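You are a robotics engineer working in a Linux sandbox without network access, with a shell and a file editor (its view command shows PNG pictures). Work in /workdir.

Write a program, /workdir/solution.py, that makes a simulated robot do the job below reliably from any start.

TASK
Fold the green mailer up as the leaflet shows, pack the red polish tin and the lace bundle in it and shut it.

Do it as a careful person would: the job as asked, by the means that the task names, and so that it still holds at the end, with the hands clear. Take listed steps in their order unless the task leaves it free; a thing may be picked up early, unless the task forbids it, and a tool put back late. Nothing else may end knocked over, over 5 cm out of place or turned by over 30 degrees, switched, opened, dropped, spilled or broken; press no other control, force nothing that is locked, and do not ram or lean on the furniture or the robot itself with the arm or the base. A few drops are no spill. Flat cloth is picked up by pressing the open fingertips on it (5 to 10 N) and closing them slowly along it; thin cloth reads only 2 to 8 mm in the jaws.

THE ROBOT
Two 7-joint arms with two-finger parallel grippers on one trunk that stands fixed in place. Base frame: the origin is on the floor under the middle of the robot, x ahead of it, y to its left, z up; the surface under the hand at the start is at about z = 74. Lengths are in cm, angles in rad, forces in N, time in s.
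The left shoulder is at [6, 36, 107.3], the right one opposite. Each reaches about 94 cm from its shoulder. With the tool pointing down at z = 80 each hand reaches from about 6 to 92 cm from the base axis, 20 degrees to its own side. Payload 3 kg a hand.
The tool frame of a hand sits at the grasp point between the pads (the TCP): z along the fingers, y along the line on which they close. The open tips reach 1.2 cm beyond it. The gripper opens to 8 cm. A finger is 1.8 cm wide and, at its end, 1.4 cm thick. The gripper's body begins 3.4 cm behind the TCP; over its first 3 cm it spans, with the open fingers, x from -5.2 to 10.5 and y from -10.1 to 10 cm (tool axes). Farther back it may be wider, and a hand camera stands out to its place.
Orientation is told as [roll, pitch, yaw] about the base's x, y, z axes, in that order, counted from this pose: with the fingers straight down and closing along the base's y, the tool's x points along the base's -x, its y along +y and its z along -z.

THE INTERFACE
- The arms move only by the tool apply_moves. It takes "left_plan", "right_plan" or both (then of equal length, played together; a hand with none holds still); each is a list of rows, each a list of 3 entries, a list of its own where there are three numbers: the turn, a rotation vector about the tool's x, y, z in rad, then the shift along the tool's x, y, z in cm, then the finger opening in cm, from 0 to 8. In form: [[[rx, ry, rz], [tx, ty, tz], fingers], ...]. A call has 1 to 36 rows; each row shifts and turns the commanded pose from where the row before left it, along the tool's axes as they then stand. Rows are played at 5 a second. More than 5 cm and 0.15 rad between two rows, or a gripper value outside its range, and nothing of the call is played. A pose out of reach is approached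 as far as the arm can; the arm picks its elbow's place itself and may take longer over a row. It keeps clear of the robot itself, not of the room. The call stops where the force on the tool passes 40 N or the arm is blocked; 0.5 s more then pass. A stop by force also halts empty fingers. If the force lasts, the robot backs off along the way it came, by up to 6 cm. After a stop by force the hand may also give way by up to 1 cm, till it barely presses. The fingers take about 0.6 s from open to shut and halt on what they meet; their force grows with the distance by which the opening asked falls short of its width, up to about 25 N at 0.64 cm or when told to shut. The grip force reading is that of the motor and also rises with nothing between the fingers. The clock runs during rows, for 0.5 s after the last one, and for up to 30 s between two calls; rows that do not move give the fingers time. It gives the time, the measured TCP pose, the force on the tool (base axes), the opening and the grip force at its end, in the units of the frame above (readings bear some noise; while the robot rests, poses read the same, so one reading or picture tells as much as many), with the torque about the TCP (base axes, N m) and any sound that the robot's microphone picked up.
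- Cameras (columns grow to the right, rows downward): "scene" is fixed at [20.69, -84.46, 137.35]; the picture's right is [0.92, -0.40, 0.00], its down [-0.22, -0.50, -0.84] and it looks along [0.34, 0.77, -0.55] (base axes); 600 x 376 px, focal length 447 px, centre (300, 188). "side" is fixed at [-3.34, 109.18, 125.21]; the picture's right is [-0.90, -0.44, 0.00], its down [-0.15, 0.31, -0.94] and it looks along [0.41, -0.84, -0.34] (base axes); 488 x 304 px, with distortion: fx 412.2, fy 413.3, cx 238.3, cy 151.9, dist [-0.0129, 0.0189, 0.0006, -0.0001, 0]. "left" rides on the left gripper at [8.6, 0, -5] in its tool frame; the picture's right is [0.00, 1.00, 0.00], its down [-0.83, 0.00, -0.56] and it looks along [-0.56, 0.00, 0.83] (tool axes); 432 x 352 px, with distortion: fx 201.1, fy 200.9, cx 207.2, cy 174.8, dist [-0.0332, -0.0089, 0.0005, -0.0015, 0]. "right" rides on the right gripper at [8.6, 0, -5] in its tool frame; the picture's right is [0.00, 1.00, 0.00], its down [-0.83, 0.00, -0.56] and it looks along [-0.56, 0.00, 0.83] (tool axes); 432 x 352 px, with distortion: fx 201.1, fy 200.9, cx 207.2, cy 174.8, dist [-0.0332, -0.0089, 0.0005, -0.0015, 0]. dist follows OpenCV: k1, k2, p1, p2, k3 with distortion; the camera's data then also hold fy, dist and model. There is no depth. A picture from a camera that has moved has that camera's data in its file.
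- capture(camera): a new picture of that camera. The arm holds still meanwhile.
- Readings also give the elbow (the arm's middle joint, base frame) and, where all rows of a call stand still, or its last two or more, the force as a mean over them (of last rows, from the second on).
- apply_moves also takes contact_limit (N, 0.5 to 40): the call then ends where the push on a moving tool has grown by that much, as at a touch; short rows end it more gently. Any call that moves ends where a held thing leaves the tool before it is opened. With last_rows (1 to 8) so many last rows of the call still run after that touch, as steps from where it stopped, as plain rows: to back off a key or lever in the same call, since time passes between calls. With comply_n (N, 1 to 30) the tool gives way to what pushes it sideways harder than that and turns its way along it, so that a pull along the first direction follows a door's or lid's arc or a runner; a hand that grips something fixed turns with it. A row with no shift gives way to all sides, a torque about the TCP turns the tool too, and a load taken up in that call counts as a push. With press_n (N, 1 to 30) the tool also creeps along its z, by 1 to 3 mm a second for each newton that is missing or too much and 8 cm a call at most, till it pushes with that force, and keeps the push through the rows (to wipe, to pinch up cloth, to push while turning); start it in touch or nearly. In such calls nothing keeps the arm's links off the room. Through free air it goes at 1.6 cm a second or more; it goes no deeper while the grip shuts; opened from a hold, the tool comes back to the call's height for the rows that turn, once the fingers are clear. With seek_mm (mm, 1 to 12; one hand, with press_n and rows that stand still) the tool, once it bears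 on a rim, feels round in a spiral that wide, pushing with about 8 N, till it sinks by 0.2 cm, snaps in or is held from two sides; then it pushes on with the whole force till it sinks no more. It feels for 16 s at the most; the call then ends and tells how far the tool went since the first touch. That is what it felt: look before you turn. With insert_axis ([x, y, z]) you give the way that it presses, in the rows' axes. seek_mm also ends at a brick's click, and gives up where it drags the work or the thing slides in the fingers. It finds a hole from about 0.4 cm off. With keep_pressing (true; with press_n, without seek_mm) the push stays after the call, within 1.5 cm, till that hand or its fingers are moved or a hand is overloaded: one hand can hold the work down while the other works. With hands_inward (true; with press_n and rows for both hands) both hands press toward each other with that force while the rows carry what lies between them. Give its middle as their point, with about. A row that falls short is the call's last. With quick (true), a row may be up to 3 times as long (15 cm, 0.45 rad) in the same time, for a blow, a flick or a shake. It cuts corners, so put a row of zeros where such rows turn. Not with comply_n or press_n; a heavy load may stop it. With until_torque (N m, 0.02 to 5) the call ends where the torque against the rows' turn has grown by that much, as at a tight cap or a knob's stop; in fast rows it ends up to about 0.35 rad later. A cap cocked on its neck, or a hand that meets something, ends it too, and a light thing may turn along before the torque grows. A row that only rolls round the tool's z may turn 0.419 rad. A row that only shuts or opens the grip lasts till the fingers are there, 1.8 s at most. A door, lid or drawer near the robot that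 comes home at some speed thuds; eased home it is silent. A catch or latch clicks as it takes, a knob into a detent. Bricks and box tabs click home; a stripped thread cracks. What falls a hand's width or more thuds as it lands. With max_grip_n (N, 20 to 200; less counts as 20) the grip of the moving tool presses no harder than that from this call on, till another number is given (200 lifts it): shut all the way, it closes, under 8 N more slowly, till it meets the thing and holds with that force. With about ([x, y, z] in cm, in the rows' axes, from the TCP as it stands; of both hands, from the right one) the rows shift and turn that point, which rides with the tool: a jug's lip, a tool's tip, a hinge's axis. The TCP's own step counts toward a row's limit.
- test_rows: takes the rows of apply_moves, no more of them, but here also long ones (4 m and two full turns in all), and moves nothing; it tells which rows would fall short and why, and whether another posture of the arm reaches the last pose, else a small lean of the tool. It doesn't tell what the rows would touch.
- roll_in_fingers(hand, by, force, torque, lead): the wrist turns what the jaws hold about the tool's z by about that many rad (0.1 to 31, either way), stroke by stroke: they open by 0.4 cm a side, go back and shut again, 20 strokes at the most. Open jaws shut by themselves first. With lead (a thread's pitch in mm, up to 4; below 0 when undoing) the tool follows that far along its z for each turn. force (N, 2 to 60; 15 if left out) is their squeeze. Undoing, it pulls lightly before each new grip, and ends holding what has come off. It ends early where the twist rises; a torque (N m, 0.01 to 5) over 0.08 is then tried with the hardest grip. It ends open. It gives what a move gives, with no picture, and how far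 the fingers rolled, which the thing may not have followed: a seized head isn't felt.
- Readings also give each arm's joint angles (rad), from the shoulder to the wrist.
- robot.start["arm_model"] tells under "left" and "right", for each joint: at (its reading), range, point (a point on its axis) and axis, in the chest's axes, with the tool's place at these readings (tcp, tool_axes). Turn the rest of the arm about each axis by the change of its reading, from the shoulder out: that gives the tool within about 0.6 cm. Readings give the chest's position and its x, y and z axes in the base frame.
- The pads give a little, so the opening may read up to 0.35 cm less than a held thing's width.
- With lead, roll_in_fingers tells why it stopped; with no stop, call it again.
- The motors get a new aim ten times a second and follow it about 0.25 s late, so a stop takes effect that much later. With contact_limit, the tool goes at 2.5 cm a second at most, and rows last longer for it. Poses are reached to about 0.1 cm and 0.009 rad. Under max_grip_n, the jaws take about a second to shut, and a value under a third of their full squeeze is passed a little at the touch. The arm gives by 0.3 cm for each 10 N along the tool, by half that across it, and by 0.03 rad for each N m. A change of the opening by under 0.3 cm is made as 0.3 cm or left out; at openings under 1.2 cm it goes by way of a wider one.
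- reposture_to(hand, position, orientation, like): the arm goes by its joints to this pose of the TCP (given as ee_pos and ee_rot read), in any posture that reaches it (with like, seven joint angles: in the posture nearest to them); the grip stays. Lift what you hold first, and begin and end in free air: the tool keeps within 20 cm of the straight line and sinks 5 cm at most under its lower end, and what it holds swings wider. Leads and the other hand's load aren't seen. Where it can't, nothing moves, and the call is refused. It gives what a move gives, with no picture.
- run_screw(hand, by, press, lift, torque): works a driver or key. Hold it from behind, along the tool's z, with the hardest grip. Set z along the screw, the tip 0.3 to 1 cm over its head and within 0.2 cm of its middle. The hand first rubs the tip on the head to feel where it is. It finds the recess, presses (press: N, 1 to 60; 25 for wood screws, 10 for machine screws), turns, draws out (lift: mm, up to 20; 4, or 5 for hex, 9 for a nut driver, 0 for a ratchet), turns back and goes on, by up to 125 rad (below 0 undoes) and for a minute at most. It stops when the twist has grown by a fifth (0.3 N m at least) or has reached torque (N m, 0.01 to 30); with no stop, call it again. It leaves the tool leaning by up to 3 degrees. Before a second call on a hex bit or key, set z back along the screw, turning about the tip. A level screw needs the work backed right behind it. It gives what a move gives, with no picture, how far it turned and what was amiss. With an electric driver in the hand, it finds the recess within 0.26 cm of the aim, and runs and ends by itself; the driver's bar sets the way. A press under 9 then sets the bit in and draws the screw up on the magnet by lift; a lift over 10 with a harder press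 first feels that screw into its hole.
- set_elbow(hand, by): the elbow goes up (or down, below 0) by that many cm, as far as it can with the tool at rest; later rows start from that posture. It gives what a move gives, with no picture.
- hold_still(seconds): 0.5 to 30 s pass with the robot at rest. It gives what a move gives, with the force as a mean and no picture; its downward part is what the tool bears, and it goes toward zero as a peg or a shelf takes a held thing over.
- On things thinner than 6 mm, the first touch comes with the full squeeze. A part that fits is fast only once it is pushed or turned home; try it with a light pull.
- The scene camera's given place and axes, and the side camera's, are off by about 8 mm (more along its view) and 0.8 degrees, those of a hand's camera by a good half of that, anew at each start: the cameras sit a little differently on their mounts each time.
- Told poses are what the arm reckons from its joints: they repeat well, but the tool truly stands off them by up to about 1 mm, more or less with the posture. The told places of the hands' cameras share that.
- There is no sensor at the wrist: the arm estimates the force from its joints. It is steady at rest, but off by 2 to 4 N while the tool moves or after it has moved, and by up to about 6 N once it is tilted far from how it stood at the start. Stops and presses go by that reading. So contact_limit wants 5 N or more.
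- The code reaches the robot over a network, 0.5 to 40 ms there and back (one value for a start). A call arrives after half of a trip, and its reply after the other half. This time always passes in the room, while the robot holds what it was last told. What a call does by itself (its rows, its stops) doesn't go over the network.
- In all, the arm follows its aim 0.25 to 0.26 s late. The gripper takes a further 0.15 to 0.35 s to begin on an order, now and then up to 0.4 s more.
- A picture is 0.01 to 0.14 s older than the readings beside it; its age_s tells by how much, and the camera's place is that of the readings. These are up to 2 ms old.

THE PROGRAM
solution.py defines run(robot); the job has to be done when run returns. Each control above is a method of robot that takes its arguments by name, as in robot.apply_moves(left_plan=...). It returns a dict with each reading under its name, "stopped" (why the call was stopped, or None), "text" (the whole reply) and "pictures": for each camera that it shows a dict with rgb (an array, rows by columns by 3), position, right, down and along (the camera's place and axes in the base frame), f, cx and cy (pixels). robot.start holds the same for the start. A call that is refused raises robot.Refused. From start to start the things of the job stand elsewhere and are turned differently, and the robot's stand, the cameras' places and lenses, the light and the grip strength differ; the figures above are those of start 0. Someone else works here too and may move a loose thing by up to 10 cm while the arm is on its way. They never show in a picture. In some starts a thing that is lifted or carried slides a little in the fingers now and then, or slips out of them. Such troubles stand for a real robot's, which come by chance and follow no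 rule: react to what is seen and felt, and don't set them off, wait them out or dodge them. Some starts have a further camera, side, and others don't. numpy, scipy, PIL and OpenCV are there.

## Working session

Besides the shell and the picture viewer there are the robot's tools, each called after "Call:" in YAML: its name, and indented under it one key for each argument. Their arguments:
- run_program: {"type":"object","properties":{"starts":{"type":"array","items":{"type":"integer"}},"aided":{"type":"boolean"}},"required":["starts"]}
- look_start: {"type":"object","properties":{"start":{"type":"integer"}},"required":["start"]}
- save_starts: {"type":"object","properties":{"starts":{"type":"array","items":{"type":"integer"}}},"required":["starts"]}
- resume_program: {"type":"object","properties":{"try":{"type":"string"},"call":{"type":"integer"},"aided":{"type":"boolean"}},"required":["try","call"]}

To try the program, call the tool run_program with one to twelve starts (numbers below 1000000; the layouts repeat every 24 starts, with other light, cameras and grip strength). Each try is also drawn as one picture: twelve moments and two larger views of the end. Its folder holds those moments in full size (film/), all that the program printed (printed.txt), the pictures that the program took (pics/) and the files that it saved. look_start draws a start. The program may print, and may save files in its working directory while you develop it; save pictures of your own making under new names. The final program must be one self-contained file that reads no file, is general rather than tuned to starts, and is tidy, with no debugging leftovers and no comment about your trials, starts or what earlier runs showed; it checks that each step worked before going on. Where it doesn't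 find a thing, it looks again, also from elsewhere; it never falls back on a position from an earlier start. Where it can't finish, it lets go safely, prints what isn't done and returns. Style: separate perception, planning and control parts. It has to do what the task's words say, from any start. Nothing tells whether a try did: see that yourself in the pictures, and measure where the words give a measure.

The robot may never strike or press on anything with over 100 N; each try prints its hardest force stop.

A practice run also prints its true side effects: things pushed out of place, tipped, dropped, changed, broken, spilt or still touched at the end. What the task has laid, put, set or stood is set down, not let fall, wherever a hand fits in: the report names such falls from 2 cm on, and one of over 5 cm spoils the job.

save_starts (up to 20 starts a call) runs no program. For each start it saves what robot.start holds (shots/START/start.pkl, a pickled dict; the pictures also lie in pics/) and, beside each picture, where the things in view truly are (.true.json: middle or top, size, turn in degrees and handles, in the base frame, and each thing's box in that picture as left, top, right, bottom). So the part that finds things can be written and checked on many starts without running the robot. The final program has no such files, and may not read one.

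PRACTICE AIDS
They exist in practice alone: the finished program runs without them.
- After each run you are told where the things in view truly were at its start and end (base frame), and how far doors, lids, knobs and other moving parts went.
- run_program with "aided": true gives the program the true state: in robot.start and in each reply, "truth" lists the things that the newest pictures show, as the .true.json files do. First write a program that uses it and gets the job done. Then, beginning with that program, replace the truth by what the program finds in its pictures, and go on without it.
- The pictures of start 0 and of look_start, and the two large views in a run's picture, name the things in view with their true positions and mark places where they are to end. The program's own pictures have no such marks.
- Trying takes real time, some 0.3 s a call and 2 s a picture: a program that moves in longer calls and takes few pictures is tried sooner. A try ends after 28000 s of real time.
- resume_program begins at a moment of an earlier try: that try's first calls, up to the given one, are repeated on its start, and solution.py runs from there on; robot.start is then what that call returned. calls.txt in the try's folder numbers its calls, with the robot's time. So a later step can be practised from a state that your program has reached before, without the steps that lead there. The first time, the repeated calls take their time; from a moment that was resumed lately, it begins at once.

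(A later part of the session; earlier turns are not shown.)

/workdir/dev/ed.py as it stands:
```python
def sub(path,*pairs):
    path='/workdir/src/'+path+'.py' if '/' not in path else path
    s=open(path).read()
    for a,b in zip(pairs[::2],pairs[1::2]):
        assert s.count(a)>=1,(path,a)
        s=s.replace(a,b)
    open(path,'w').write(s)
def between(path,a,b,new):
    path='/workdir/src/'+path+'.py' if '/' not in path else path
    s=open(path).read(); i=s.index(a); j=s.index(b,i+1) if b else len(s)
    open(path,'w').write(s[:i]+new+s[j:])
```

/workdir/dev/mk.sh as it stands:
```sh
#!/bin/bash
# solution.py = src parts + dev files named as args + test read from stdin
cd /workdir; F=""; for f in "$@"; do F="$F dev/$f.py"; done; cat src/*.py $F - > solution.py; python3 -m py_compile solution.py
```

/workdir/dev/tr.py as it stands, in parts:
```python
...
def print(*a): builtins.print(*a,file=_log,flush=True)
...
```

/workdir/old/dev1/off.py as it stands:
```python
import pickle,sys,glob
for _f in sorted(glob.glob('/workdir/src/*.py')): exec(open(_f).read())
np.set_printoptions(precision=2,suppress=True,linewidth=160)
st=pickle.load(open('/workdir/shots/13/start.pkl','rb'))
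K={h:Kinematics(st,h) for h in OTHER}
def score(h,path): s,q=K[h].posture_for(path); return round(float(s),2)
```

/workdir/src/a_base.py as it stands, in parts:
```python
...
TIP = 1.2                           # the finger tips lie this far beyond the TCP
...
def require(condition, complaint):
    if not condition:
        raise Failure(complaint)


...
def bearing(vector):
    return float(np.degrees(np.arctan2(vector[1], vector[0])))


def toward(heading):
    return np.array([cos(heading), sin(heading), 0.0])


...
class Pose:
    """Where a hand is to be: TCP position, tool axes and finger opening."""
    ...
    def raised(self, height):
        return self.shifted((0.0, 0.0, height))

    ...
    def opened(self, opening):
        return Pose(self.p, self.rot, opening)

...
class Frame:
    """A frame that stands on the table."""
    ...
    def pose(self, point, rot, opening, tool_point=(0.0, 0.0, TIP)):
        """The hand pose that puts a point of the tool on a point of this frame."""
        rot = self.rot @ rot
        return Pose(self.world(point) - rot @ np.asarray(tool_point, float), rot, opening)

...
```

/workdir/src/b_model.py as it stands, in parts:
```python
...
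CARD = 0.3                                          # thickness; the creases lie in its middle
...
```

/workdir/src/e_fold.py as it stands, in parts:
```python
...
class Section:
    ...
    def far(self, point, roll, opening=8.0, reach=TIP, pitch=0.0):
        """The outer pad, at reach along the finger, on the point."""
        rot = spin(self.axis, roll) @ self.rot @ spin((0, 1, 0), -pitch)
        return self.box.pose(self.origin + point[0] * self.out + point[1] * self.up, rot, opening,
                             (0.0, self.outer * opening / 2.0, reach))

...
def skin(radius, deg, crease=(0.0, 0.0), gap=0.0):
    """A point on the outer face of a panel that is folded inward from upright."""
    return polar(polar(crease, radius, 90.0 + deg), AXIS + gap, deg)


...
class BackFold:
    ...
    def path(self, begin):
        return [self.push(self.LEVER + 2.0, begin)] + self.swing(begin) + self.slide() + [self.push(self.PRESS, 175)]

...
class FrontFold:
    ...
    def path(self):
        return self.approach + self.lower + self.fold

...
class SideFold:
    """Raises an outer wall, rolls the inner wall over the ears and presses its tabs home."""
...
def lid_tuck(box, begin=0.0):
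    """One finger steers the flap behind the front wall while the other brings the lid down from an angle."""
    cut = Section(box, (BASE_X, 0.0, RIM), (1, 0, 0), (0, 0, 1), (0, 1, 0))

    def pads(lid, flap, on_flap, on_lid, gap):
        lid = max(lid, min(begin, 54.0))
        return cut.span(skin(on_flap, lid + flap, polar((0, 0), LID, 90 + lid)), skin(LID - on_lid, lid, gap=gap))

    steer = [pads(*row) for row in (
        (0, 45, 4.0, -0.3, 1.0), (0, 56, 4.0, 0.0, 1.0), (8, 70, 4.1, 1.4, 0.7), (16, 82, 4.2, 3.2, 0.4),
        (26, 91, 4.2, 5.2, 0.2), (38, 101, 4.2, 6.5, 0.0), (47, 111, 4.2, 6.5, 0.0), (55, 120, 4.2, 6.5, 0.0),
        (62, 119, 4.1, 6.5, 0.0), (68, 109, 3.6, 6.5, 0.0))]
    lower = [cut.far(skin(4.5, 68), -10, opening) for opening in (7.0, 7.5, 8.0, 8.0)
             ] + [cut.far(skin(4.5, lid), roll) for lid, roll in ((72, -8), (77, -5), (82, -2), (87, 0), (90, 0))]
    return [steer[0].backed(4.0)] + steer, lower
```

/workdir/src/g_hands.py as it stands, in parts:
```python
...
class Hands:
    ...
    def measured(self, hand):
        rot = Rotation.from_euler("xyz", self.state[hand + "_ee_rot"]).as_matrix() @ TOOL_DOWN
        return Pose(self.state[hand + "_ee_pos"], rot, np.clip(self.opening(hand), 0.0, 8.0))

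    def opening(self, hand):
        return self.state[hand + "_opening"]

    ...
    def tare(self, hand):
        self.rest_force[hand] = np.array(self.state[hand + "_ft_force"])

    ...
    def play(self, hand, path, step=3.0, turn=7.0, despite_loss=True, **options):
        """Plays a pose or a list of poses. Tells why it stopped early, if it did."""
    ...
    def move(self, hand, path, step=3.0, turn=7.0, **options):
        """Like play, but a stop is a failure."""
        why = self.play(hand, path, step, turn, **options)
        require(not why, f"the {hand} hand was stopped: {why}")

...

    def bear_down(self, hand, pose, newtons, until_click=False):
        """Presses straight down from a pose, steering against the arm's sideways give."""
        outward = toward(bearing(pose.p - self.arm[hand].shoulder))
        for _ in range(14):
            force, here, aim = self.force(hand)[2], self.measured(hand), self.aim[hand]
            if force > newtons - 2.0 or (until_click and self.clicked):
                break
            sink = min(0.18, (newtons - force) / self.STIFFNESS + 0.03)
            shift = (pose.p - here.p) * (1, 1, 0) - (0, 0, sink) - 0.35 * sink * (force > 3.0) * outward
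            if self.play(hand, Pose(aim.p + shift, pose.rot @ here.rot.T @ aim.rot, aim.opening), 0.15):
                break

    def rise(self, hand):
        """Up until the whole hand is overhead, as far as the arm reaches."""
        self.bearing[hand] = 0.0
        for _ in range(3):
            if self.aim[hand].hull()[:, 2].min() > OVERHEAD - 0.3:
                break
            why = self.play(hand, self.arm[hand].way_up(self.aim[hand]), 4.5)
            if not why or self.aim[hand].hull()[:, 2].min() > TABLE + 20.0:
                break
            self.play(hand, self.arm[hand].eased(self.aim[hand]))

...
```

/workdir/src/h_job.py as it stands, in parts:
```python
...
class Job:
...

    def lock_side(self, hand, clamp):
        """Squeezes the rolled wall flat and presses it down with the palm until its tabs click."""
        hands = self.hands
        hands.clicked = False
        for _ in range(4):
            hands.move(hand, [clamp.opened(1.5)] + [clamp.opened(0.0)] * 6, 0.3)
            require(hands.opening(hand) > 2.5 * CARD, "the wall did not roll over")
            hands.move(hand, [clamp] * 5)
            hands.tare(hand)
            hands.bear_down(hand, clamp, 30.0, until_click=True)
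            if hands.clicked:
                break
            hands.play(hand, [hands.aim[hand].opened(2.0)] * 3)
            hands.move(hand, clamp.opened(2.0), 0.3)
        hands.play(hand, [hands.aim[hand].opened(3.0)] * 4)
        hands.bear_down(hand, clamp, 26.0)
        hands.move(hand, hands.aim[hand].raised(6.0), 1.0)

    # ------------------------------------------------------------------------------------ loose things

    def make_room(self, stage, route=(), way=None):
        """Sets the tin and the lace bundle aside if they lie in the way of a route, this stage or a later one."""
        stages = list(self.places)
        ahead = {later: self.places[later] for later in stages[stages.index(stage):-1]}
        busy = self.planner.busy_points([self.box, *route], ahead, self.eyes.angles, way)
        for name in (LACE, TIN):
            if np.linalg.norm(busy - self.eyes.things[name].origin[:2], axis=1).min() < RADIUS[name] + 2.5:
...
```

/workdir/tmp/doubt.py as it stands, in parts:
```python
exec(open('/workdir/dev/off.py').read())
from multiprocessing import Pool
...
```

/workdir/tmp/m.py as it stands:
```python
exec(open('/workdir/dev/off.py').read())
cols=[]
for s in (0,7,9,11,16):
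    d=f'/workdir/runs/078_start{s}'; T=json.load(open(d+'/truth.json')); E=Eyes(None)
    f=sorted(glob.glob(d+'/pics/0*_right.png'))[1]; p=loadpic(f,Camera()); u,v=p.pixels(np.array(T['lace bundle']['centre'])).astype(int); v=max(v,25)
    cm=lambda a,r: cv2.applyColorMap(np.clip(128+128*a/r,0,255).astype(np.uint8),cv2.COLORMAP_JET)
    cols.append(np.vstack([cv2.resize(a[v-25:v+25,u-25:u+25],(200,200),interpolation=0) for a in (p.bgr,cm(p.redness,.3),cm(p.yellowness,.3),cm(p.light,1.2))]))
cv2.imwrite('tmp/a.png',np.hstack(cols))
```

```bash
cd /workdir && export OMP_NUM_THREADS=1 && cat > tmp/e.py <<'E'
import sys; sys.path.insert(0,'/workdir/dev')
from ed import *
sub('e_fold',
'''        (62, 119, 4.1, 6.5, 0.0), (68, 109, 3.6, 6.5, 0.0))]
    lower = [cut.far(skin(4.5, 68), -10, opening) for opening in (7.0, 7.5, 8.0, 8.0)
             ] + [cut.far(skin(4.5, lid), roll) for lid, roll in ((72, -8), (77, -5), (82, -2), (87, 0), (90, 0))]
''',
'''        (62, 119, 4.0, 6.5, 0.0), (68, 112, 3.6, 6.5, 0.0), (72, 106, 3.05, 6.5, 0.0), (76, 101, 2.3, 6.5, 0.0))]
    lower = [cut.far(skin(4.5, 76), -7, opening) for opening in (7.3, 8.0, 8.0)
             ] + [cut.far(skin(4.5, lid), roll) for lid, roll in ((79, -4), (83, -2), (87, 0), (90, 0))]
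''')
between('h_job','    def lock_side','    # ------------------------------------------------------------------------------------ loose things',
'''    def lock_side(self, hand, clamp):
        """Squeezes the rolled wall flat and presses it down with the palm until its tabs click."""
        hands = self.hands
        hands.clicked = False
        for _ in range(6):
            hands.move(hand, [clamp.opened(1.5)] + [clamp.opened(0.0)] * 6, 0.3)
            require(hands.opening(hand) > 2.5 * CARD, "the wall did not roll over")
            hands.move(hand, [clamp] * 5)
            hands.tare(hand)
            hands.bear_down(hand, clamp, 30.0, until_click=True)
            if hands.clicked:
                break
            if clamp.p[2] - hands.measured(hand).p[2] < 0.25:       # the pads stuck before the palm got there
                clamp = clamp.opened(clamp.opening + 0.04)
            hands.play(hand, [hands.aim[hand].opened(2.0)] * 3)
            hands.move(hand, clamp.opened(2.0), 0.3)
        hands.play(hand, [hands.aim[hand].opened(3.0)] * 4)
        hands.bear_down(hand, clamp, 32.0)
        hands.move(hand, hands.aim[hand].raised(6.0), 1.0)

''')
between('g_hands','    def bear_down','    def rise',
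'''    def bear_down(self, hand, pose, newtons, until_click=False):
        """Presses straight down from a pose, steering against the arm's sideways give unless the work resists that."""
        outward = toward(bearing(pose.p - self.arm[hand].shoulder))
        for _ in range(14):
            force, here, aim = self.force(hand), self.measured(hand), self.aim[hand]
            if force[2] > newtons - 2.0 or (until_click and self.clicked):
                break
            sink = min(0.18, (newtons - force[2]) / self.STIFFNESS + 0.03)
            relief = (force - np.clip(force, -5.0, 5.0)) / (2.0 * self.STIFFNESS)
            shift = (pose.p - here.p + relief) * (1, 1, 0) - (0, 0, sink) - 0.35 * sink * (force[2] > 3.0) * outward
            if self.play(hand, Pose(aim.p + shift, pose.rot @ here.rot.T @ aim.rot, aim.opening), 0.15):
                break

''')
E
python3 tmp/e.py && cat src/*.py > tmp/m.py && cat >> tmp/m.py <<'E'
s,l=lid_tuck(Frame(0,0,0))
for p in s[-5:]+l: print((p.p-(0,0,74)).round(2), 'roll %.0f'%np.degrees(np.arcsin(p.rot[0,2])), '%.2f'%p.opening, 'tips',[(p.p+p.rot@(0,k*p.opening/2,TIP)-(0,0,74))[[0,2]].round(2) for k in (1,-1)])
f=SideFold(Frame(0,0,0),1); print(f.clamp.p)
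E
python3 tmp/m.py; sed -i 's/089/091/' tmp/doubt.py; cat tmp/doubt.py | head -30
```

```text
[-1.    0.   10.05] roll 5 5.95 tips [array([2.07, 9.14]), array([-3.85,  8.57])]
[-1.39  0.    9.32] roll 10 5.99 tips [array([1.77, 8.68]), array([-4.12,  7.6 ])]
[-1.8   0.    8.79] roll 12 6.37 tips [array([1.56, 8.26]), array([-4.67,  6.96])]
[-2.01  0.    8.57] roll 10 6.59 tips [array([1.45, 7.97]), array([-5.04,  6.8 ])]
[-2.11  0.    8.44] roll 7 6.67 tips [array([1.35, 7.68]), array([-5.26,  6.81])]
[-2.45  0.    8.43] roll 7 7.30 tips [array([1.32, 7.68]), array([-5.93,  6.79])]
[-2.8   0.    8.39] roll 7 8.00 tips [array([1.32, 7.68]), array([-6.62,  6.71])]
[-2.8   0.    8.39] roll 7 8.00 tips [array([1.32, 7.68]), array([-6.62,  6.71])]
[-2.81  0.    8.37] roll 4 8.00 tips [array([1.26, 7.46]), array([-6.72,  6.9 ])]
[-2.84  0.    8.21] roll 2 8.00 tips [array([1.2 , 7.15]), array([-6.79,  6.87])]
[-2.84  0.    8.04] roll 0 8.00 tips [array([1.16, 6.84]), array([-6.84,  6.84])]
[-2.85  0.    7.8 ] roll 0 8.00 tips [array([1.15, 6.6 ]), array([-6.85,  6.6 ])]
[-1.    9.49 77.8 ]
exec(open('/workdir/dev/off.py').read())
from multiprocessing import Pool
def f(a):
    d,i=a; r=records(d)[i]; 
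    try: E,P=replay(d,r,MAPS[d])
    except Exception as e: return []
    T={k:t['now'] for k,t in r['T'].items() if 'now' in t and k in PANELS}
    if 'green mailer' not in r['T'] or r['T']['green mailer']['tilt']>2: return []
    E.angles.update(T); m=r['T']['green mailer']; E.box=Frame(*m['centre'][:2],wrap(m['yaw']+90))
    try: E.track(P)
    except Failure: return []
    S=[E.mailer_sight(p) for p in P]
    def c(an): pl=mailer_plates(E.box,an); return cost(np.concatenate([s.misfit(pl) for s in S]),.3)
    c0=c(E.angles); out=[]
    for n in r['doubtful']:
        if n not in T: continue
        far=[(c({**E.angles,n:g}),g) for g in range(-30,131,8) if abs(g-T[n])>35]
        out.append((n.replace('left ','').replace('right ',''),d[-11:],r['pics'][0][0],round(T[n]),round(c0,3),round(min(far)[0]-c0,3),min(far)[1],round(c({**E.angles,n:(0 if T[n]>45 else 85)})-c0,3)))
    return out
D=[d for d in sorted(glob.glob('/workdir/runs/091*')) if glob.glob(d+'/rec.pkl')]
MAPS={d:picmap(d) for d in D}
J=[(d,i) for d in D for i,r in enumerate(records(d)) if r['kind']=='track' and r.get('doubtful')]
with Pool() as Q: R=sum(Q.map(f,J,4),[])
pickle.dump(R,open('tmp/doubt.pkl','wb'))
for n in sorted({r[0] for r in R}):
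  for lo,hi in ((-50,45),(45,200)):
    x=[r for r in R if r[0]==n and lo<=r[3]<hi]
    if x: print(n,'true',lo,len(x),'c0',np.percentile([r[4] for r in x],(10,50,90)).round(3).tolist(),'far-c0',np.percentile([r[5] for r in x],(0,10,50,90)).round(3).tolist(),'other-c0',np.percentile([r[7] for r in x],(0,10,50,90)).round(3).tolist())
```

```bash
cd /workdir && sed -i 's/(72, 106, 3.05, 6.5, 0.0), (76, 101, 2.3, 6.5, 0.0)/(72, 106, 2.95, 6.5, 0.0), (76, 101, 2.2, 6.5, 0.0)/' src/e_fold.py && dev/mk.sh tr <<< "TRIES=4" && mkdir -p bak/src_h && cp src/* bak/src_h/
```

```text
(no output)
```

Call:
run_program:
  starts: [86,87,88,89,90,91,92,93,94,95,96,97]
  aided: true

```text
start 86: the program ran to its end; ended at 1057 s after 619 calls; force stops 1, the hardest at 41 N; side effects: none; picture: runs/092_start86/film.png
truly, at the start (base frame, cm): green mailer middle [51.5, 13.9, 74.1], turned -108.0 degrees; red polish tin middle [43.6, 38.0, 75.0], turned 64.0 degrees; green mailer inside top [51.9, 13.8, 74.3], turned -108.0 degrees; lace bundle middle [58.6, -27.9, 74.8], turned -2.0 degrees; green mailer left front ear middle [47.0, 28.0, 74.1], turned to -0.0 degrees (shut 90.0, open 0.0); green mailer left wall top middle [56.7, 29.6, 74.1], turned to 0.0 degrees (shut 90.0, open 0.0); green mailer left outer wall middle [55.6, 26.3, 74.1], turned to -0.0 degrees (shut 90.0, open 0.0); green mailer left inner wall middle [57.7, 32.8, 74.1], turned to 0.0 degrees (shut 90.0, open 0.0); green mailer front wall middle [43.1, 16.7, 74.1], turned to 0.0 degrees (shut 90.0, open 0.0); green mailer right inner wall middle [45.2, -5.0, 74.1], turned to 0.0 degrees (shut 90.0, open 0.0); green mailer right back ear middle [55.9, -0.2, 74.1], turned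 to 0.0 degrees (shut 90.0, open 0.0); green mailer right wall top middle [46.3, -1.7, 74.1], turned to 0.0 degrees (shut 90.0, open 0.0); green mailer left back ear middle [63.5, 22.6, 74.1], turned to 0.0 degrees (shut 90.0, open 0.0); green mailer right lid wing middle [64.6, -2.0, 74.1], turned to 0.0 degrees (shut 90.0, open 0.0); green mailer right outer wall middle [47.4, 1.6, 74.1], turned to -0.0 degrees (shut 90.0, open 0.0); green mailer back wall middle [59.8, 11.2, 74.1], turned to -0.0 degrees (shut 90.0, open 0.0)
truly, at the end (base frame, cm): green mailer middle [52.8, 16.8, 74.1], turned -93.0 degrees; red polish tin middle [51.8, 20.5, 75.3], turned 61.0 degrees; green mailer inside top [53.2, 16.8, 74.3], turned -93.0 degrees; lace bundle middle [52.9, 13.9, 75.1], turned 28.0 degrees; green mailer left wall top middle [53.3, 26.3, 80.5], turned to 87.0 degrees (shut 90.0, open 0.0); green mailer left front ear middle [50.1, 26.5, 77.2], turned to 89.5 degrees (shut 90.0, open 0.0); green mailer left outer wall middle [53.3, 26.7, 77.3], turned to 89.6 degrees (shut 90.0, open 0.0); green mailer left lid wing middle [53.3, 25.4, 77.9], turned to 91.9 degrees (shut 90.0, open 0.0); green mailer left inner wall middle [53.3, 26.0, 77.4], turned to 92.3 degrees (shut 90.0, open 0.0); green mailer left back ear middle [56.4, 26.2, 77.1], turned to 89.5 degrees (shut 90.0, open 0.0); green mailer lid middle [52.9, 16.8, 80.2], turned to 91.5 degrees (shut 90.0, open 0.0); green mailer front wall middle [47.1, 17.1, 77.3], turned to 89.3 degrees (shut 90.0, open 0.0); green mailer tuck flap middle [47.5, 17.1, 77.2], turned to 88.1 degrees (shut 90.0, open 0.0); green mailer back wall middle [58.4, 16.6, 77.3], turned to 90.9 degrees (shut 90.0, open 0.0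)
truly, parts that move: green mailer left front ear turns from 90 (shut) to 0 (open) degrees: -0 at the start, -0 to 166.1 on the way, 89.5 at the end; green mailer left wall top turns from 90 (shut) to 0 (open) degrees: 0 at the start, 0 to 88.9 on the way, 87 at the end; green mailer left outer wall turns from 90 (shut) to 0 (open) degrees: -0 at the start, -0.9 to 90.5 on the way, 89.6 at the end; green mailer left inner wall turns from 90 (shut) to 0 (open) degrees: 0 at the start, 0 to 122.6 on the way, 92.3 at the end; green mailer front wall turns from 90 (shut) to 0 (open) degrees: 0 at the start, 0 to 90 on the way, 89.3 at the end; green mailer right inner wall turns from 90 (shut) to 0 (open) degrees: 0 at the start, 0 to 129 on the way, 92.1 at the end; green mailer right back ear turns from 90 (shut) to 0 (open) degrees: 0 at the start, -68 to 158.1 on the way, 89.5 at the end; green mailer right wall top turns from 90 (shut) to 0 (open) degrees: 0 at the start, -0.1 to 90.7 on the way, 87.3 at the end

start 87: the program ran to its end; ended at 964 s after 586 calls; force stops 4, the hardest at 67 N; side effects: none; picture: runs/092_start87/film.png
truly, at the start (base frame, cm): green mailer middle [60.6, -3.2, 74.1], turned -48.0 degrees; red polish tin middle [54.9, 27.0, 75.0], turned -177.0 degrees; green mailer inside top [60.9, -2.9, 74.3], turned -48.0 degrees; lace bundle middle [55.6, -26.7, 74.8], turned -2.0 degrees; green mailer left back ear middle [58.9, 11.5, 74.1], turned to 0.0 degrees (shut 90.0, open 0.0); green mailer left lid wing middle [66.1, 16.7, 74.1], turned to 0.0 degrees (shut 90.0, open 0.0); green mailer left wall top middle [49.5, 9.0, 74.1], turned to 0.0 degrees (shut 90.0, open 0.0); green mailer left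 inner wall middle [47.2, 11.5, 74.1], turned to 0.0 degrees (shut 90.0, open 0.0); green mailer left outer wall middle [51.9, 6.4, 74.1], turned to -0.0 degrees (shut 90.0, open 0.0); green mailer back wall middle [67.1, 2.8, 74.1], turned to -0.0 degrees (shut 90.0, open 0.0); green mailer lid middle [73.5, 8.6, 74.1], turned to -0.0 degrees (shut 90.0, open 0.0); green mailer left front ear middle [46.1, -0.2, 74.1], turned to -0.0 degrees (shut 90.0, open 0.0); green mailer tuck flap middle [79.6, 14.2, 74.1], turned to -0.0 degrees (shut 90.0, open 0.0); green mailer right front ear middle [62.3, -17.9, 74.1], turned to -0.0 degrees (shut 90.0, open 0.0); green mailer front wall middle [54.2, -9.1, 74.1], turned to 0.0 degrees (shut 90.0, open 0.0); green mailer right outer wall middle [69.4, -12.8, 74.1], turned to -0.0 degrees (shut 90.0, open 0.0)
truly, at the end (base frame, cm): green mailer middle [54.4, 9.8, 74.1], turned -83.0 degrees; red polish tin middle [52.9, 13.0, 75.3], turned 145.0 degrees; green mailer inside top [54.8, 9.9, 74.3], turned -83.0 degrees; lace bundle middle [55.2, 6.9, 75.1], turned 39.0 degrees; green mailer left lid wing middle [58.8, 21.4, 86.0], turned to 0.0 degrees (shut 90.0, open 0.0); green mailer left wall top middle [53.3, 19.3, 80.5], turned to 88.5 degrees (shut 90.0, open 0.0); green mailer tuck flap middle [60.2, 10.5, 94.2], turned to 0.9 degrees (shut 90.0, open 0.0); green mailer left front ear middle [50.2, 18.9, 77.1], turned to 89.5 degrees (shut 90.0, open 0.0); green mailer left outer wall middle [53.2, 19.6, 77.3], turned to 89.6 degrees (shut 90.0, open 0.0); green mailer left inner wall middle [53.3, 18.9, 77.4], turned to 90.9 degrees (shut 90.0, open 0.0); green mailer left back ear middle [56.4, 19.6, 77.2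], turned to 89.5 degrees (shut 90.0, open 0.0); green mailer lid middle [60.1, 10.5, 85.9], turned to -0.1 degrees (shut 90.0, open 0.0)
truly, parts that move: green mailer left back ear turns from 90 (shut) to 0 (open) degrees: 0 at the start, -57.7 to 151.9 on the way, 89.5 at the end; green mailer left lid wing turns from 90 (shut) to 0 (open) degrees: 0 at the start, 0 to 0 on the way, 0 at the end; green mailer left wall top turns from 90 (shut) to 0 (open) degrees: 0 at the start, 0 to 89.8 on the way, 88.5 at the end; green mailer left inner wall turns from 90 (shut) to 0 (open) degrees: 0 at the start, 0 to 123.6 on the way, 90.9 at the end; green mailer left outer wall turns from 90 (shut) to 0 (open) degrees: -0 at the start, -4.2 to 90.5 on the way, 89.6 at the end; green mailer back wall turns from 90 (shut) to 0 (open) degrees: -0 at the start, -0.4 to 157.7 on the way, 89.5 at the end; green mailer lid turns from 90 (shut) to 0 (open) degrees: -0 at the start, -0.3 to 10.7 on the way, -0.1 at the end; green mailer left front ear turns from 90 (shut) to 0 (open) degrees: -0 at the start, -0 to 159.9 on the way, 89.5 at the end

start 88: the program ran to its end; ended at 1043 s after 598 calls; force stops 1, the hardest at 40 N; side effects: none; picture: runs/092_start88/film.png
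truly, at the start (base frame, cm): green mailer middle [44.8, 4.0, 74.1], turned -105.0 degrees; red polish tin middle [38.6, 31.1, 75.0], turned -117.0 degrees; green mailer inside top [45.2, 3.9, 74.3], turned -105.0 degrees; lace bundle middle [30.0, -27.6, 74.8], turned -136.0 degrees; leaflet middle [65.7, -38.3, 87.3], turned -72.0 degrees; green mailer left inner wall middle [49.9, 23.3, 74.1], turned to 0.0 degrees (shut 90.0, open 0.0); green mailer right lid wing middle [58.9, -11.1, 74.1], turned to 0.0 degrees (shut 90.0, open 0.0); green mailer left wall top middle [49.0, 20.0, 74.1], turned to 0.0 degrees (shut 90.0, open 0.0); green mailer left outer wall middle [48.1, 16.6, 74.1], turned to -0.0 degrees (shut 90.0, open 0.0); green mailer left back ear middle [56.3, 13.4, 74.1], turned to 0.0 degrees (shut 90.0, open 0.0); green mailer right back ear middle [50.1, -9.8, 74.1], turned to 0.0 degrees (shut 90.0, open 0.0); green mailer left front ear middle [39.5, 17.8, 74.1], turned to -0.0 degrees (shut 90.0, open 0.0); green mailer left lid wing middle [64.5, 10.2, 74.1], turned to 0.0 degrees (shut 90.0, open 0.0); green mailer lid middle [61.7, -0.5, 74.1], turned to -0.0 degrees (shut 90.0, open 0.0); green mailer tuck flap middle [69.6, -2.6, 74.1], turned to -0.0 degrees (shut 90.0, open 0.0); green mailer right inner wall middle [39.7, -15.2, 74.1], turned to 0.0 degrees (shut 90.0, open 0.0)
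truly, at the end (base frame, cm): green mailer middle [52.6, 29.0, 74.1], turned -93.0 degrees; red polish tin middle [51.0, 32.5, 75.3], turned -164.0 degrees; green mailer inside top [53.0, 28.9, 74.3], turned -93.0 degrees; lace bundle middle [52.7, 26.0, 75.1], turned -154.0 degrees; green mailer left wall top middle [53.1, 38.5, 80.5], turned to 87.3 degrees (shut 90.0, open 0.0); green mailer lid middle [52.7, 29.0, 80.2], turned to 91.3 degrees (shut 90.0, open 0.0); green mailer left lid wing middle [53.2, 37.5, 77.9], turned to 92.6 degrees (shut 90.0, open 0.0); green mailer left front ear middle [49.9, 38.6, 77.2], turned to 89.5 degrees (shut 90.0, open 0.0); green mailer left outer wall middle [53.1, 38.8, 77.3], turned to 89.6 degrees (shut 90.0, open 0.0); green mailer left inner wall middle [53.1, 38.1, 77.4], turned to 92.0 degrees (shut 90.0, open 0.0); green mailer left back ear middle [56.2, 38.3, 77.1], turned to 89.5 degrees (shut 90.0, open 0.0); green mailer front wall middle [47.0, 29.2, 77.3], turned to 89.3 degrees (shut 90.0, open 0.0); leaflet middle [65.7, -38.3, 87.3], turned -72.0 degrees; green mailer back wall middle [58.2, 28.7, 77.3], turned to 91.1 degrees (shut 90.0, open 0.0); green mailer right wall top middle [52.2, 19.4, 80.5], turned to 86.8 degrees (shut 90.0, open 0.0); green mailer right lid wing middle [52.3, 20.4, 77.9], turned to 92.4 degrees (shut 90.0, open 0.0)
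truly, parts that move: green mailer left inner wall turns from 90 (shut) to 0 (open) degrees: 0 at the start, -0.1 to 123.4 on the way, 92 at the end; green mailer right lid wing turns from 90 (shut) to 0 (open) degrees: 0 at the start, 0 to 172 on the way, 92.4 at the end; green mailer left wall top turns from 90 (shut) to 0 (open) degrees: 0 at the start, -0.1 to 90.5 on the way, 87.3 at the end; green mailer left outer wall turns from 90 (shut) to 0 (open) degrees: -0 at the start, -0.5 to 90.5 on the way, 89.6 at the end; green mailer left back ear turns from 90 (shut) to 0 (open) degrees: 0 at the start, -60.8 to 147.9 on the way, 89.5 at the end; green mailer right back ear turns from 90 (shut) to 0 (open) degrees: 0 at the start, -60.8 to 159.4 on the way, 89.5 at the end; green mailer left front ear turns from 90 (shut) to 0 (open) degrees: -0 at the start, -0 to 163.5 on the way, 89.5 at the end; green mailer left lid wing turns from 90 (shut) to 0 (open) degrees: 0 at the start, 0 to 172 on the way, 92.6 at the end

start 89: the program ran to its end; ended at 1111 s after 629 calls; force stops 0; side effects: none; picture: runs/092_start89/film.png
truly, at the start (base frame, cm): green mailer middle [58.5, 4.9, 74.1], turned -24.0 degrees; red polish tin middle [36.1, 23.4, 75.0], turned 109.0 degrees; green mailer inside top [58.7, 5.3, 74.3], turned -24.0 degrees; lace bundle middle [62.3, -19.7, 74.8], turned -25.0 degrees; leaflet middle [80.7, -39.3, 87.3], turned -86.0 degrees; green mailer tuck flap middle [68.8, 28.4, 74.1], turned to -0.0 degrees (shut 90.0, open 0.0); green mailer left lid wing middle [55.4, 25.3, 74.1], turned to 0.0 degrees (shut 90.0, open 0.0); green mailer right front ear middle [66.0, -7.9, 74.1], turned to -0.0 degrees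 (shut 90.0, open 0.0); green mailer lid middle [65.5, 20.9, 74.1], turned to -0.0 degrees (shut 90.0, open 0.0); green mailer front wall middle [55.0, -3.1, 74.1], turned to 0.0 degrees (shut 90.0, open 0.0); green mailer left back ear middle [51.0, 17.7, 74.1], turned to 0.0 degrees (shut 90.0, open 0.0); green mailer back wall middle [62.0, 13.0, 74.1], turned to -0.0 degrees (shut 90.0, open 0.0); green mailer right lid wing middle [75.6, 16.5, 74.1], turned to 0.0 degrees (shut 90.0, open 0.0); green mailer right outer wall middle [70.4, -0.3, 74.1], turned to -0.0 degrees (shut 90.0, open 0.0); green mailer right wall top middle [73.6, -1.7, 74.1], turned to 0.0 degrees (shut 90.0, open 0.0); green mailer right inner wall middle [76.7, -3.1, 74.1], turned to 0.0 degrees (shut 90.0, open 0.0)
truly, at the end (base frame, cm): green mailer middle [49.8, 13.9, 74.1], turned -102.0 degrees; red polish tin middle [49.0, 17.1, 75.3], turned -174.0 degrees; green mailer inside top [50.1, 13.8, 74.3], turned -102.0 degrees; lace bundle middle [49.4, 10.5, 75.1], turned 16.0 degrees; green mailer left wall top middle [51.8, 23.2, 80.5], turned to 87.8 degrees (shut 90.0, open 0.0); green mailer left front ear middle [48.6, 23.8, 77.2], turned to 89.5 degrees (shut 90.0, open 0.0); green mailer left outer wall middle [51.8, 23.5, 77.3], turned to 89.6 degrees (shut 90.0, open 0.0); green mailer left lid wing middle [51.7, 22.3, 77.9], turned to 91.7 degrees (shut 90.0, open 0.0); green mailer left inner wall middle [51.7, 22.8, 77.4], turned to 91.5 degrees (shut 90.0, open 0.0); green mailer left back ear middle [54.8, 22.5, 77.1], turned to 89.5 degrees (shut 90.0, open 0.0); green mailer lid middle [49.8, 13.8, 80.2], turned to 91.2 degrees (shut 90.0, open 0.0); green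 mailer front wall middle [44.2, 15.0, 77.3], turned to 89.2 degrees (shut 90.0, open 0.0); green mailer tuck flap middle [44.5, 15.0, 77.2], turned to 88.4 degrees (shut 90.0, open 0.0); green mailer back wall middle [55.2, 12.7, 77.3], turned to 91.2 degrees (shut 90.0, open 0.0)
truly, parts that move: green mailer tuck flap turns from 90 (shut) to 0 (open) degrees: -0 at the start, -0 to 106.7 on the way, 88.4 at the end; green mailer left lid wing turns from 90 (shut) to 0 (open) degrees: 0 at the start, 0 to 172 on the way, 91.7 at the end; green mailer right front ear turns from 90 (shut) to 0 (open) degrees: -0 at the start, -1.6 to 161.7 on the way, 89.5 at the end; green mailer lid turns from 90 (shut) to 0 (open) degrees: -0 at the start, -0.7 to 91.2 on the way, 91.2 at the end; green mailer front wall turns from 90 (shut) to 0 (open) degrees: 0 at the start, 0 to 89.8 on the way, 89.2 at the end; green mailer left back ear turns from 90 (shut) to 0 (open) degrees: 0 at the start, -61.8 to 151.8 on the way, 89.5 at the end; green mailer back wall turns from 90 (shut) to 0 (open) degrees: -0 at the start, -0.4 to 159 on the way, 91.2 at the end; green mailer right lid wing turns from 90 (shut) to 0 (open) degrees: 0 at the start, 0 to 172 on the way, 91.3 at the end

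start 90: the program ran to its end; ended at 1057 s after 616 calls; force stops 3, the hardest at 51 N; side effects: none; picture: runs/092_start90/film.png
truly, at the start (base frame, cm): green mailer middle [43.8, -13.4, 74.1], turned -98.0 degrees; red polish tin middle [66.3, 5.8, 75.0], turned -22.0 degrees; green mailer inside top [44.2, -13.4, 74.3], turned -98.0 degrees; lace bundle middle [37.0, -40.6, 74.8], turned 150.0 degrees; green mailer left back ear middle [54.1, -2.7, 74.1], turned to 0.0 degrees (shut 90.0, open 0.0); green mailer left wall top middle [46.1, 2.9, 74.1], turned to 0.0 degrees (shut 90.0, open 0.0); green mailer left inner wall middle [46.6, 6.3, 74.1], turned to 0.0 degrees (shut 90.0, open 0.0); green mailer left outer wall middle [45.6, -0.5, 74.1], turned to -0.0 degrees (shut 90.0, open 0.0); green mailer left lid wing middle [62.7, -5.0, 74.1], turned to 0.0 degrees (shut 90.0, open 0.0); green mailer left front ear middle [36.9, -0.3, 74.1], turned to -0.0 degrees (shut 90.0, open 0.0); green mailer back wall middle [52.5, -14.6, 74.1], turned to -0.0 degrees (shut 90.0, open 0.0); green mailer lid middle [61.0, -15.9, 74.1], turned to -0.0 degrees (shut 90.0, open 0.0); green mailer right inner wall middle [40.9, -33.1, 74.1], turned to 0.0 degrees (shut 90.0, open 0.0); green mailer right wall top middle [41.4, -29.7, 74.1], turned to 0.0 degrees (shut 90.0, open 0.0); green mailer front wall middle [35.1, -12.1, 74.1], turned to 0.0 degrees (shut 90.0, open 0.0); green mailer right outer wall middle [41.9, -26.2, 74.1], turned to -0.0 degrees (shut 90.0, open 0.0)
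truly, at the end (base frame, cm): green mailer middle [52.4, 10.6, 74.1], turned -83.0 degrees; red polish tin middle [50.7, 14.0, 75.3], turned -61.0 degrees; green mailer inside top [52.8, 10.7, 74.3], turned -83.0 degrees; lace bundle middle [52.9, 7.5, 75.1], turned 34.0 degrees; green mailer left wall top middle [51.3, 20.1, 80.5], turned to 86.8 degrees (shut 90.0, open 0.0); green mailer left outer wall middle [51.2, 20.4, 77.3], turned to 89.6 degrees (shut 90.0, open 0.0); green mailer left front ear middle [48.1, 19.7, 77.2], turned to 89.5 degrees (shut 90.0, open 0.0); green mailer left lid wing middle [51.5, 19.2, 77.9], turned to 93.0 degrees (shut 90.0, open 0.0); green mailer left inner wall middle [51.3, 19.7, 77.4], turned to 92.5 degrees (shut 90.0, open 0.0); green mailer left back ear middle [54.3, 20.5, 77.1], turned to 89.5 degrees (shut 90.0, open 0.0); green mailer lid middle [52.4, 10.6, 80.2], turned to 91.4 degrees (shut 90.0, open 0.0)
truly, parts that move: green mailer left back ear turns from 90 (shut) to 0 (open) degrees: 0 at the start, -61.8 to 151.3 on the way, 89.5 at the end; green mailer left wall top turns from 90 (shut) to 0 (open) degrees: 0 at the start, -0.1 to 90 on the way, 86.8 at the end; green mailer left inner wall turns from 90 (shut) to 0 (open) degrees: 0 at the start, 0 to 123.2 on the way, 92.5 at the end; green mailer left outer wall turns from 90 (shut) to 0 (open) degrees: -0 at the start, -1.2 to 90.5 on the way, 89.6 at the end; green mailer left lid wing turns from 90 (shut) to 0 (open) degrees: 0 at the start, 0 to 172 on the way, 93 at the end; green mailer left front ear turns from 90 (shut) to 0 (open) degrees: -0 at the start, -0 to 161.4 on the way, 89.5 at the end; green mailer back wall turns from 90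 (shut) to 0 (open) degrees: -0 at the start, -0.4 to 158.9 on the way, 91 at the end; green mailer lid turns from 90 (shut) to 0 (open) degrees: -0 at the start, -0.9 to 91.5 on the way, 91.4 at the end

start 91: the program ran to its end; ended at 1018 s after 583 calls; force stops 0; side effects: none; picture: runs/092_start91/film.png
truly, at the start (base frame, cm): green mailer middle [45.0, -11.1, 74.1], turned 31.0 degrees; red polish tin middle [44.2, 27.6, 75.0], turned -130.0 degrees; green mailer inside top [44.8, -10.7, 74.3], turned 31.0 degrees; lace bundle middle [53.5, -33.6, 74.8], turned -28.0 degrees; green mailer right back ear middle [50.9, 2.5, 74.1], turned to 0.0 degrees (shut 90.0, open 0.0); green mailer right inner wall middle [62.1, -0.8, 74.1], turned to 0.0 degrees (shut 90.0, open 0.0); green mailer right lid wing middle [45.5, 9.6, 74.1], turned to 0.0 degrees (shut 90.0, open 0.0); green mailer right wall top middle [59.2, -2.6, 74.1], turned to 0.0 degrees (shut 90.0, open 0.0); green mailer right outer wall middle [56.2, -4.4, 74.1], turned to -0.0 degrees (shut 90.0, open 0.0); leaflet middle [79.2, -45.0, 87.3], turned -108.0 degrees; green mailer lid middle [36.0, 3.9, 74.1], turned to -0.0 degrees (shut 90.0, open 0.0); green mailer back wall middle [40.5, -3.5, 74.1], turned to -0.0 degrees (shut 90.0, open 0.0); green mailer right front ear middle [59.8, -12.3, 74.1], turned to -0.0 degrees (shut 90.0, open 0.0); green mailer front wall middle [49.5, -18.6, 74.1], turned to 0.0 degrees (shut 90.0, open 0.0); green mailer tuck flap middle [31.8, 11.0, 74.1], turned to -0.0 degrees (shut 90.0, open 0.0); green mailer left front ear middle [39.2, -24.7, 74.1], turned to -0.0 degrees (shut 90.0, open 0.0)
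truly, at the end (base frame, cm): green mailer middle [52.4, 11.0, 74.1], turned -87.0 degrees; red polish tin middle [50.9, 14.5, 75.3], turned -127.0 degrees; green mailer inside top [52.8, 11.0, 74.3], turned -87.0 degrees; lace bundle middle [52.7, 7.8, 75.1], turned 31.0 degrees; green mailer left wall top middle [51.9, 20.5, 80.5], turned to 87.8 degrees (shut 90.0, open 0.0); green mailer left outer wall middle [51.9, 20.8, 77.3], turned to 89.6 degrees (shut 90.0, open 0.0); green mailer left front ear middle [48.8, 20.4, 77.2], turned to 89.5 degrees (shut 90.0, open 0.0); green mailer left lid wing middle [52.1, 19.5, 77.9], turned to 94.3 degrees (shut 90.0, open 0.0); green mailer left inner wall middle [52.0, 20.1, 77.4], turned to 91.6 degrees (shut 90.0, open 0.0); green mailer left back ear middle [55.0, 20.6, 77.1], turned to 89.5 degrees (shut 90.0, open 0.0); green mailer lid middle [52.4, 11.0, 80.2], turned to 91.2 degrees (shut 90.0, open 0.0)
truly, parts that move: green mailer right back ear turns from 90 (shut) to 0 (open) degrees: 0 at the start, -55.3 to 166.4 on the way, 89.5 at the end; green mailer right inner wall turns from 90 (shut) to 0 (open) degrees: 0 at the start, 0 to 130 on the way, 92.1 at the end; green mailer right lid wing turns from 90 (shut) to 0 (open) degrees: 0 at the start, 0 to 172 on the way, 92.7 at the end; green mailer right wall top turns from 90 (shut) to 0 (open) degrees: 0 at the start, -1.1 to 90.6 on the way, 87.2 at the end; green mailer right outer wall turns from 90 (shut) to 0 (open) degrees: -0 at the start, -10.5 to 90.5 on the way, 89.6 at the end; green mailer lid turns from 90 (shut) to 0 (open) degrees: -0 at the start, -0.8 to 91.2 on the way, 91.2 at the end; green mailer back wall turns from 90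 (shut) to 0 (open) degrees: -0 at the start, -0.4 to 156.9 on the way, 91.2 at the end; green mailer right front ear turns from 90 (shut) to 0 (open) degrees: -0 at the start, -1.9 to 161.7 on the way, 89.5 at the end

start 92: the program ran to its end; ended at 1112 s after 656 calls; force stops 0; side effects: none; picture: runs/092_start92/film.png
truly, at the start (base frame, cm): green mailer middle [52.4, -9.2, 74.1], turned 29.0 degrees; red polish tin middle [65.8, 25.8, 75.0], turned -42.0 degrees; green mailer inside top [52.2, -8.8, 74.3], turned 29.0 degrees; lace bundle middle [55.7, -30.8, 74.8], turned 176.0 degrees; green mailer right lid wing middle [53.5, 11.5, 74.1], turned to 0.0 degrees (shut 90.0, open 0.0); green mailer right back ear middle [58.7, 4.2, 74.1], turned to 0.0 degrees (shut 90.0, open 0.0); green mailer lid middle [43.9, 6.1, 74.1], turned to -0.0 degrees (shut 90.0, open 0.0); green mailer tuck flap middle [39.9, 13.3, 74.1], turned to -0.0 degrees (shut 90.0, open 0.0); green mailer front wall middle [56.6, -16.9, 74.1], turned to 0.0 degrees (shut 90.0, open 0.0); green mailer left front ear middle [46.1, -22.6, 74.1], turned to -0.0 degrees (shut 90.0, open 0.0); green mailer right wall top middle [66.8, -1.2, 74.1], turned to 0.0 degrees (shut 90.0, open 0.0); green mailer right inner wall middle [69.8, 0.5, 74.1], turned to 0.0 degrees (shut 90.0, open 0.0); green mailer right outer wall middle [63.7, -2.9, 74.1], turned to -0.0 degrees (shut 90.0, open 0.0); green mailer back wall middle [48.1, -1.5, 74.1], turned to -0.0 degrees (shut 90.0, open 0.0); green mailer right front ear middle [67.1, -10.9, 74.1], turned to -0.0 degrees (shut 90.0, open 0.0); green mailer left outer wall middle [41.0, -15.5, 74.1], turned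 to -0.0 degrees (shut 90.0, open 0.0)
truly, at the end (base frame, cm): green mailer middle [52.8, 7.7, 74.1], turned -82.0 degrees; red polish tin middle [50.8, 10.7, 75.3], turned -78.0 degrees; green mailer inside top [53.2, 7.8, 74.3], turned -82.0 degrees; lace bundle middle [53.4, 4.7, 75.1], turned -144.0 degrees; green mailer left wall top middle [51.4, 17.1, 80.5], turned to 87.3 degrees (shut 90.0, open 0.0); green mailer left outer wall middle [51.4, 17.5, 77.3], turned to 89.6 degrees (shut 90.0, open 0.0); green mailer left front ear middle [48.3, 16.7, 77.2], turned to 89.5 degrees (shut 90.0, open 0.0); green mailer left lid wing middle [51.6, 16.2, 77.9], turned to 92.6 degrees (shut 90.0, open 0.0); green mailer left inner wall middle [51.5, 16.8, 77.4], turned to 92.0 degrees (shut 90.0, open 0.0); green mailer left back ear middle [54.5, 17.6, 77.1], turned to 89.5 degrees (shut 90.0, open 0.0)
truly, parts that move: green mailer right lid wing turns from 90 (shut) to 0 (open) degrees: 0 at the start, 0 to 172 on the way, 92.5 at the end; green mailer right back ear turns from 90 (shut) to 0 (open) degrees: 0 at the start, -60.4 to 161.5 on the way, 89.5 at the end; green mailer lid turns from 90 (shut) to 0 (open) degrees: -0 at the start, -0.9 to 91.3 on the way, 91.3 at the end; green mailer tuck flap turns from 90 (shut) to 0 (open) degrees: -0 at the start, -0 to 105.5 on the way, 88.3 at the end; green mailer front wall turns from 90 (shut) to 0 (open) degrees: 0 at the start, 0 to 90.1 on the way, 89.3 at the end; green mailer left front ear turns from 90 (shut) to 0 (open) degrees: -0 at the start, -0 to 161.5 on the way, 89.5 at the end; green mailer right wall top turns from 90 (shut) to 0 (open) degrees: 0 at the start, -0.3 to 90.7 on the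 way, 87.9 at the end; green mailer right inner wall turns from 90 (shut) to 0 (open) degrees: 0 at the start, 0 to 127.8 on the way, 91.4 at the end

start 93: the program ran to its end; ended at 1083 s after 614 calls; force stops 1, the hardest at 40 N; side effects: none; picture: runs/092_start93/film.png
truly, at the start (base frame, cm): green mailer middle [55.3, 9.7, 74.1], turned 63.0 degrees; red polish tin middle [62.4, 41.3, 75.0], turned -95.0 degrees; green mailer inside top [54.9, 9.9, 74.3], turned 63.0 degrees; lace bundle middle [36.3, -34.9, 74.8], turned 18.0 degrees; green mailer right back ear middle [53.0, 24.4, 74.1], turned to 0.0 degrees (shut 90.0, open 0.0); green mailer right lid wing middle [44.8, 27.5, 74.1], turned to 0.0 degrees (shut 90.0, open 0.0); green mailer right outer wall middle [61.2, 21.3, 74.1], turned to -0.0 degrees (shut 90.0, open 0.0); green mailer right wall top middle [62.8, 24.4, 74.1], turned to 0.0 degrees (shut 90.0, open 0.0); green mailer back wall middle [47.5, 13.8, 74.1], turned to -0.0 degrees (shut 90.0, open 0.0); green mailer right inner wall middle [64.4, 27.5, 74.1], turned to 0.0 degrees (shut 90.0, open 0.0); green mailer lid middle [39.8, 17.7, 74.1], turned to -0.0 degrees (shut 90.0, open 0.0); green mailer right front ear middle [68.5, 16.5, 74.1], turned to -0.0 degrees (shut 90.0, open 0.0); green mailer tuck flap middle [32.4, 21.5, 74.1], turned to -0.0 degrees (shut 90.0, open 0.0); green mailer left front ear middle [57.6, -4.9, 74.1], turned to -0.0 degrees (shut 90.0, open 0.0); green mailer front wall middle [63.1, 5.8, 74.1], turned to 0.0 degrees (shut 90.0, open 0.0); green mailer left wall top middle [47.8, -4.9, 74.1], turned to 0.0 degrees (shut 90.0, open 0.0)
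truly, at the end (base frame, cm): green mailer middle [52.5, 29.1, 74.1], turned -92.0 degrees; red polish tin middle [51.5, 32.4, 75.3], turned -98.0 degrees; green mailer inside top [52.9, 29.1, 74.3], turned -92.0 degrees; lace bundle middle [52.5, 26.0, 75.1], turned -152.0 degrees; green mailer left wall top middle [52.9, 38.6, 80.5], turned to 88.3 degrees (shut 90.0, open 0.0); green mailer lid middle [52.6, 29.1, 80.2], turned to 91.5 degrees (shut 90.0, open 0.0); green mailer left lid wing middle [53.0, 37.6, 77.9], turned to 93.1 degrees (shut 90.0, open 0.0); green mailer left front ear middle [49.8, 38.7, 77.2], turned to 89.5 degrees (shut 90.0, open 0.0); green mailer left outer wall middle [53.0, 38.9, 77.3], turned to 89.6 degrees (shut 90.0, open 0.0); green mailer left inner wall middle [52.9, 38.2, 77.4], turned to 91.0 degrees (shut 90.0, open 0.0); green mailer left back ear middle [56.0, 38.4, 77.1], turned to 89.5 degrees (shut 90.0, open 0.0); green mailer front wall middle [46.9, 29.3, 77.3], turned to 89.3 degrees (shut 90.0, open 0.0); green mailer tuck flap middle [47.2, 29.3, 77.2], turned to 88.1 degrees (shut 90.0, open 0.0); green mailer back wall middle [58.1, 28.8, 77.3], turned to 90.9 degrees (shut 90.0, open 0.0); green mailer right wall top middle [52.1, 19.6, 80.5], turned to 87.2 degrees (shut 90.0, open 0.0); green mailer right lid wing middle [52.3, 20.5, 77.9], turned to 92.5 degrees (shut 90.0, open 0.0)
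truly, parts that move: green mailer right back ear turns from 90 (shut) to 0 (open) degrees: 0 at the start, -60.6 to 166 on the way, 89.5 at the end; green mailer right lid wing turns from 90 (shut) to 0 (open) degrees: 0 at the start, 0 to 172 on the way, 92.5 at the end; green mailer right outer wall turns from 90 (shut) to 0 (open) degrees: -0 at the start, -9.9 to 90.5 on the way, 89.6 at the end; green mailer right wall top turns from 90 (shut) to 0 (open) degrees: 0 at the start, -0.2 to 90.2 on the way, 87.2 at the end; green mailer back wall turns from 90 (shut) to 0 (open) degrees: -0 at the start, -0.3 to 158.6 on the way, 90.9 at the end; green mailer right inner wall turns from 90 (shut) to 0 (open) degrees: 0 at the start, 0 to 131.5 on the way, 92.1 at the end; green mailer lid turns from 90 (shut) to 0 (open) degrees: -0 at the start, -1 to 91.5 on the way, 91.5 at the end; green mailer right front ear turns from 90 (shut) to 0 (open) degrees: -0 at the start, -1.4 to 162.1 on the way, 89.5 at the end

start 94: the program ran to its end; ended at 1035 s after 594 calls; force stops 1, the hardest at 47 N; side effects: none; picture: runs/092_start94/film.png
truly, at the start (base frame, cm): green mailer middle [54.4, 1.3, 74.1], turned -83.0 degrees; red polish tin middle [65.2, 25.1, 75.0], turned 38.0 degrees; green mailer inside top [54.8, 1.3, 74.3], turned -83.0 degrees; lace bundle middle [53.3, -37.0, 74.8], turned -75.0 degrees; green mailer left back ear middle [61.5, 14.3, 74.1], turned to 0.0 degrees (shut 90.0, open 0.0); green mailer left lid wing middle [70.4, 14.4, 74.1], turned to 0.0 degrees (shut 90.0, open 0.0); green mailer left inner wall middle [51.9, 21.1, 74.1], turned to 0.0 degrees (shut 90.0, open 0.0); green mailer left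 wall top middle [52.3, 17.7, 74.1], turned to 0.0 degrees (shut 90.0, open 0.0); green mailer left outer wall middle [52.8, 14.2, 74.1], turned to -0.0 degrees (shut 90.0, open 0.0); green mailer back wall middle [63.1, 2.4, 74.1], turned to -0.0 degrees (shut 90.0, open 0.0); green mailer lid middle [71.7, 3.4, 74.1], turned to -0.0 degrees (shut 90.0, open 0.0); green mailer left front ear middle [44.3, 12.1, 74.1], turned to -0.0 degrees (shut 90.0, open 0.0); green mailer tuck flap middle [79.9, 4.5, 74.1], turned to -0.0 degrees (shut 90.0, open 0.0); leaflet middle [85.5, -39.8, 87.3], turned -78.0 degrees; green mailer right inner wall middle [56.8, -18.5, 74.1], turned to 0.0 degrees (shut 90.0, open 0.0); green mailer front wall middle [45.7, 0.2, 74.1], turned to 0.0 degrees (shut 90.0, open 0.0)
truly, at the end (base frame, cm): green mailer middle [49.6, 2.0, 74.1], turned -98.0 degrees; red polish tin middle [48.8, 5.4, 75.3], turned -15.0 degrees; green mailer inside top [50.0, 2.0, 74.3], turned -98.0 degrees; lace bundle middle [49.3, -1.2, 75.1], turned 20.0 degrees; green mailer left wall top middle [50.9, 11.5, 80.5], turned to 88.3 degrees (shut 90.0, open 0.0); green mailer right wall top middle [48.3, -7.4, 80.5], turned to 87.4 degrees (shut 90.0, open 0.0); green mailer left front ear middle [47.8, 11.9, 77.2], turned to 89.5 degrees (shut 90.0, open 0.0); green mailer left outer wall middle [50.9, 11.8, 77.3], turned to 89.6 degrees (shut 90.0, open 0.0)
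truly, parts that move: green mailer left back ear turns from 90 (shut) to 0 (open) degrees: 0 at the start, -60.9 to 153.2 on the way, 89.5 at the end; green mailer left lid wing turns from 90 (shut) to 0 (open) degrees: 0 at the start, 0 to 172 on the way, 91.6 at the end; green mailer left inner wall turns from 90 (shut) to 0 (open) degrees: 0 at the start, 0 to 124.1 on the way, 91 at the end; green mailer left wall top turns from 90 (shut) to 0 (open) degrees: 0 at the start, 0 to 90.9 on the way, 88.3 at the end; green mailer left outer wall turns from 90 (shut) to 0 (open) degrees: -0 at the start, -1.2 to 90.5 on the way, 89.6 at the end; green mailer back wall turns from 90 (shut) to 0 (open) degrees: -0 at the start, -0.5 to 158.7 on the way, 90.9 at the end; green mailer lid turns from 90 (shut) to 0 (open) degrees: -0 at the start, -0.6 to 91.5 on the way, 91.5 at the end; green mailer left front ear turns from 90 (shut) to 0 (open) degrees: -0 at the start, -0 to 160.9 on the way, 89.5 at the end

start 95: the program ran to its end; ended at 1041 s after 604 calls; force stops 0; side effects: none; picture: runs/092_start95/film.png
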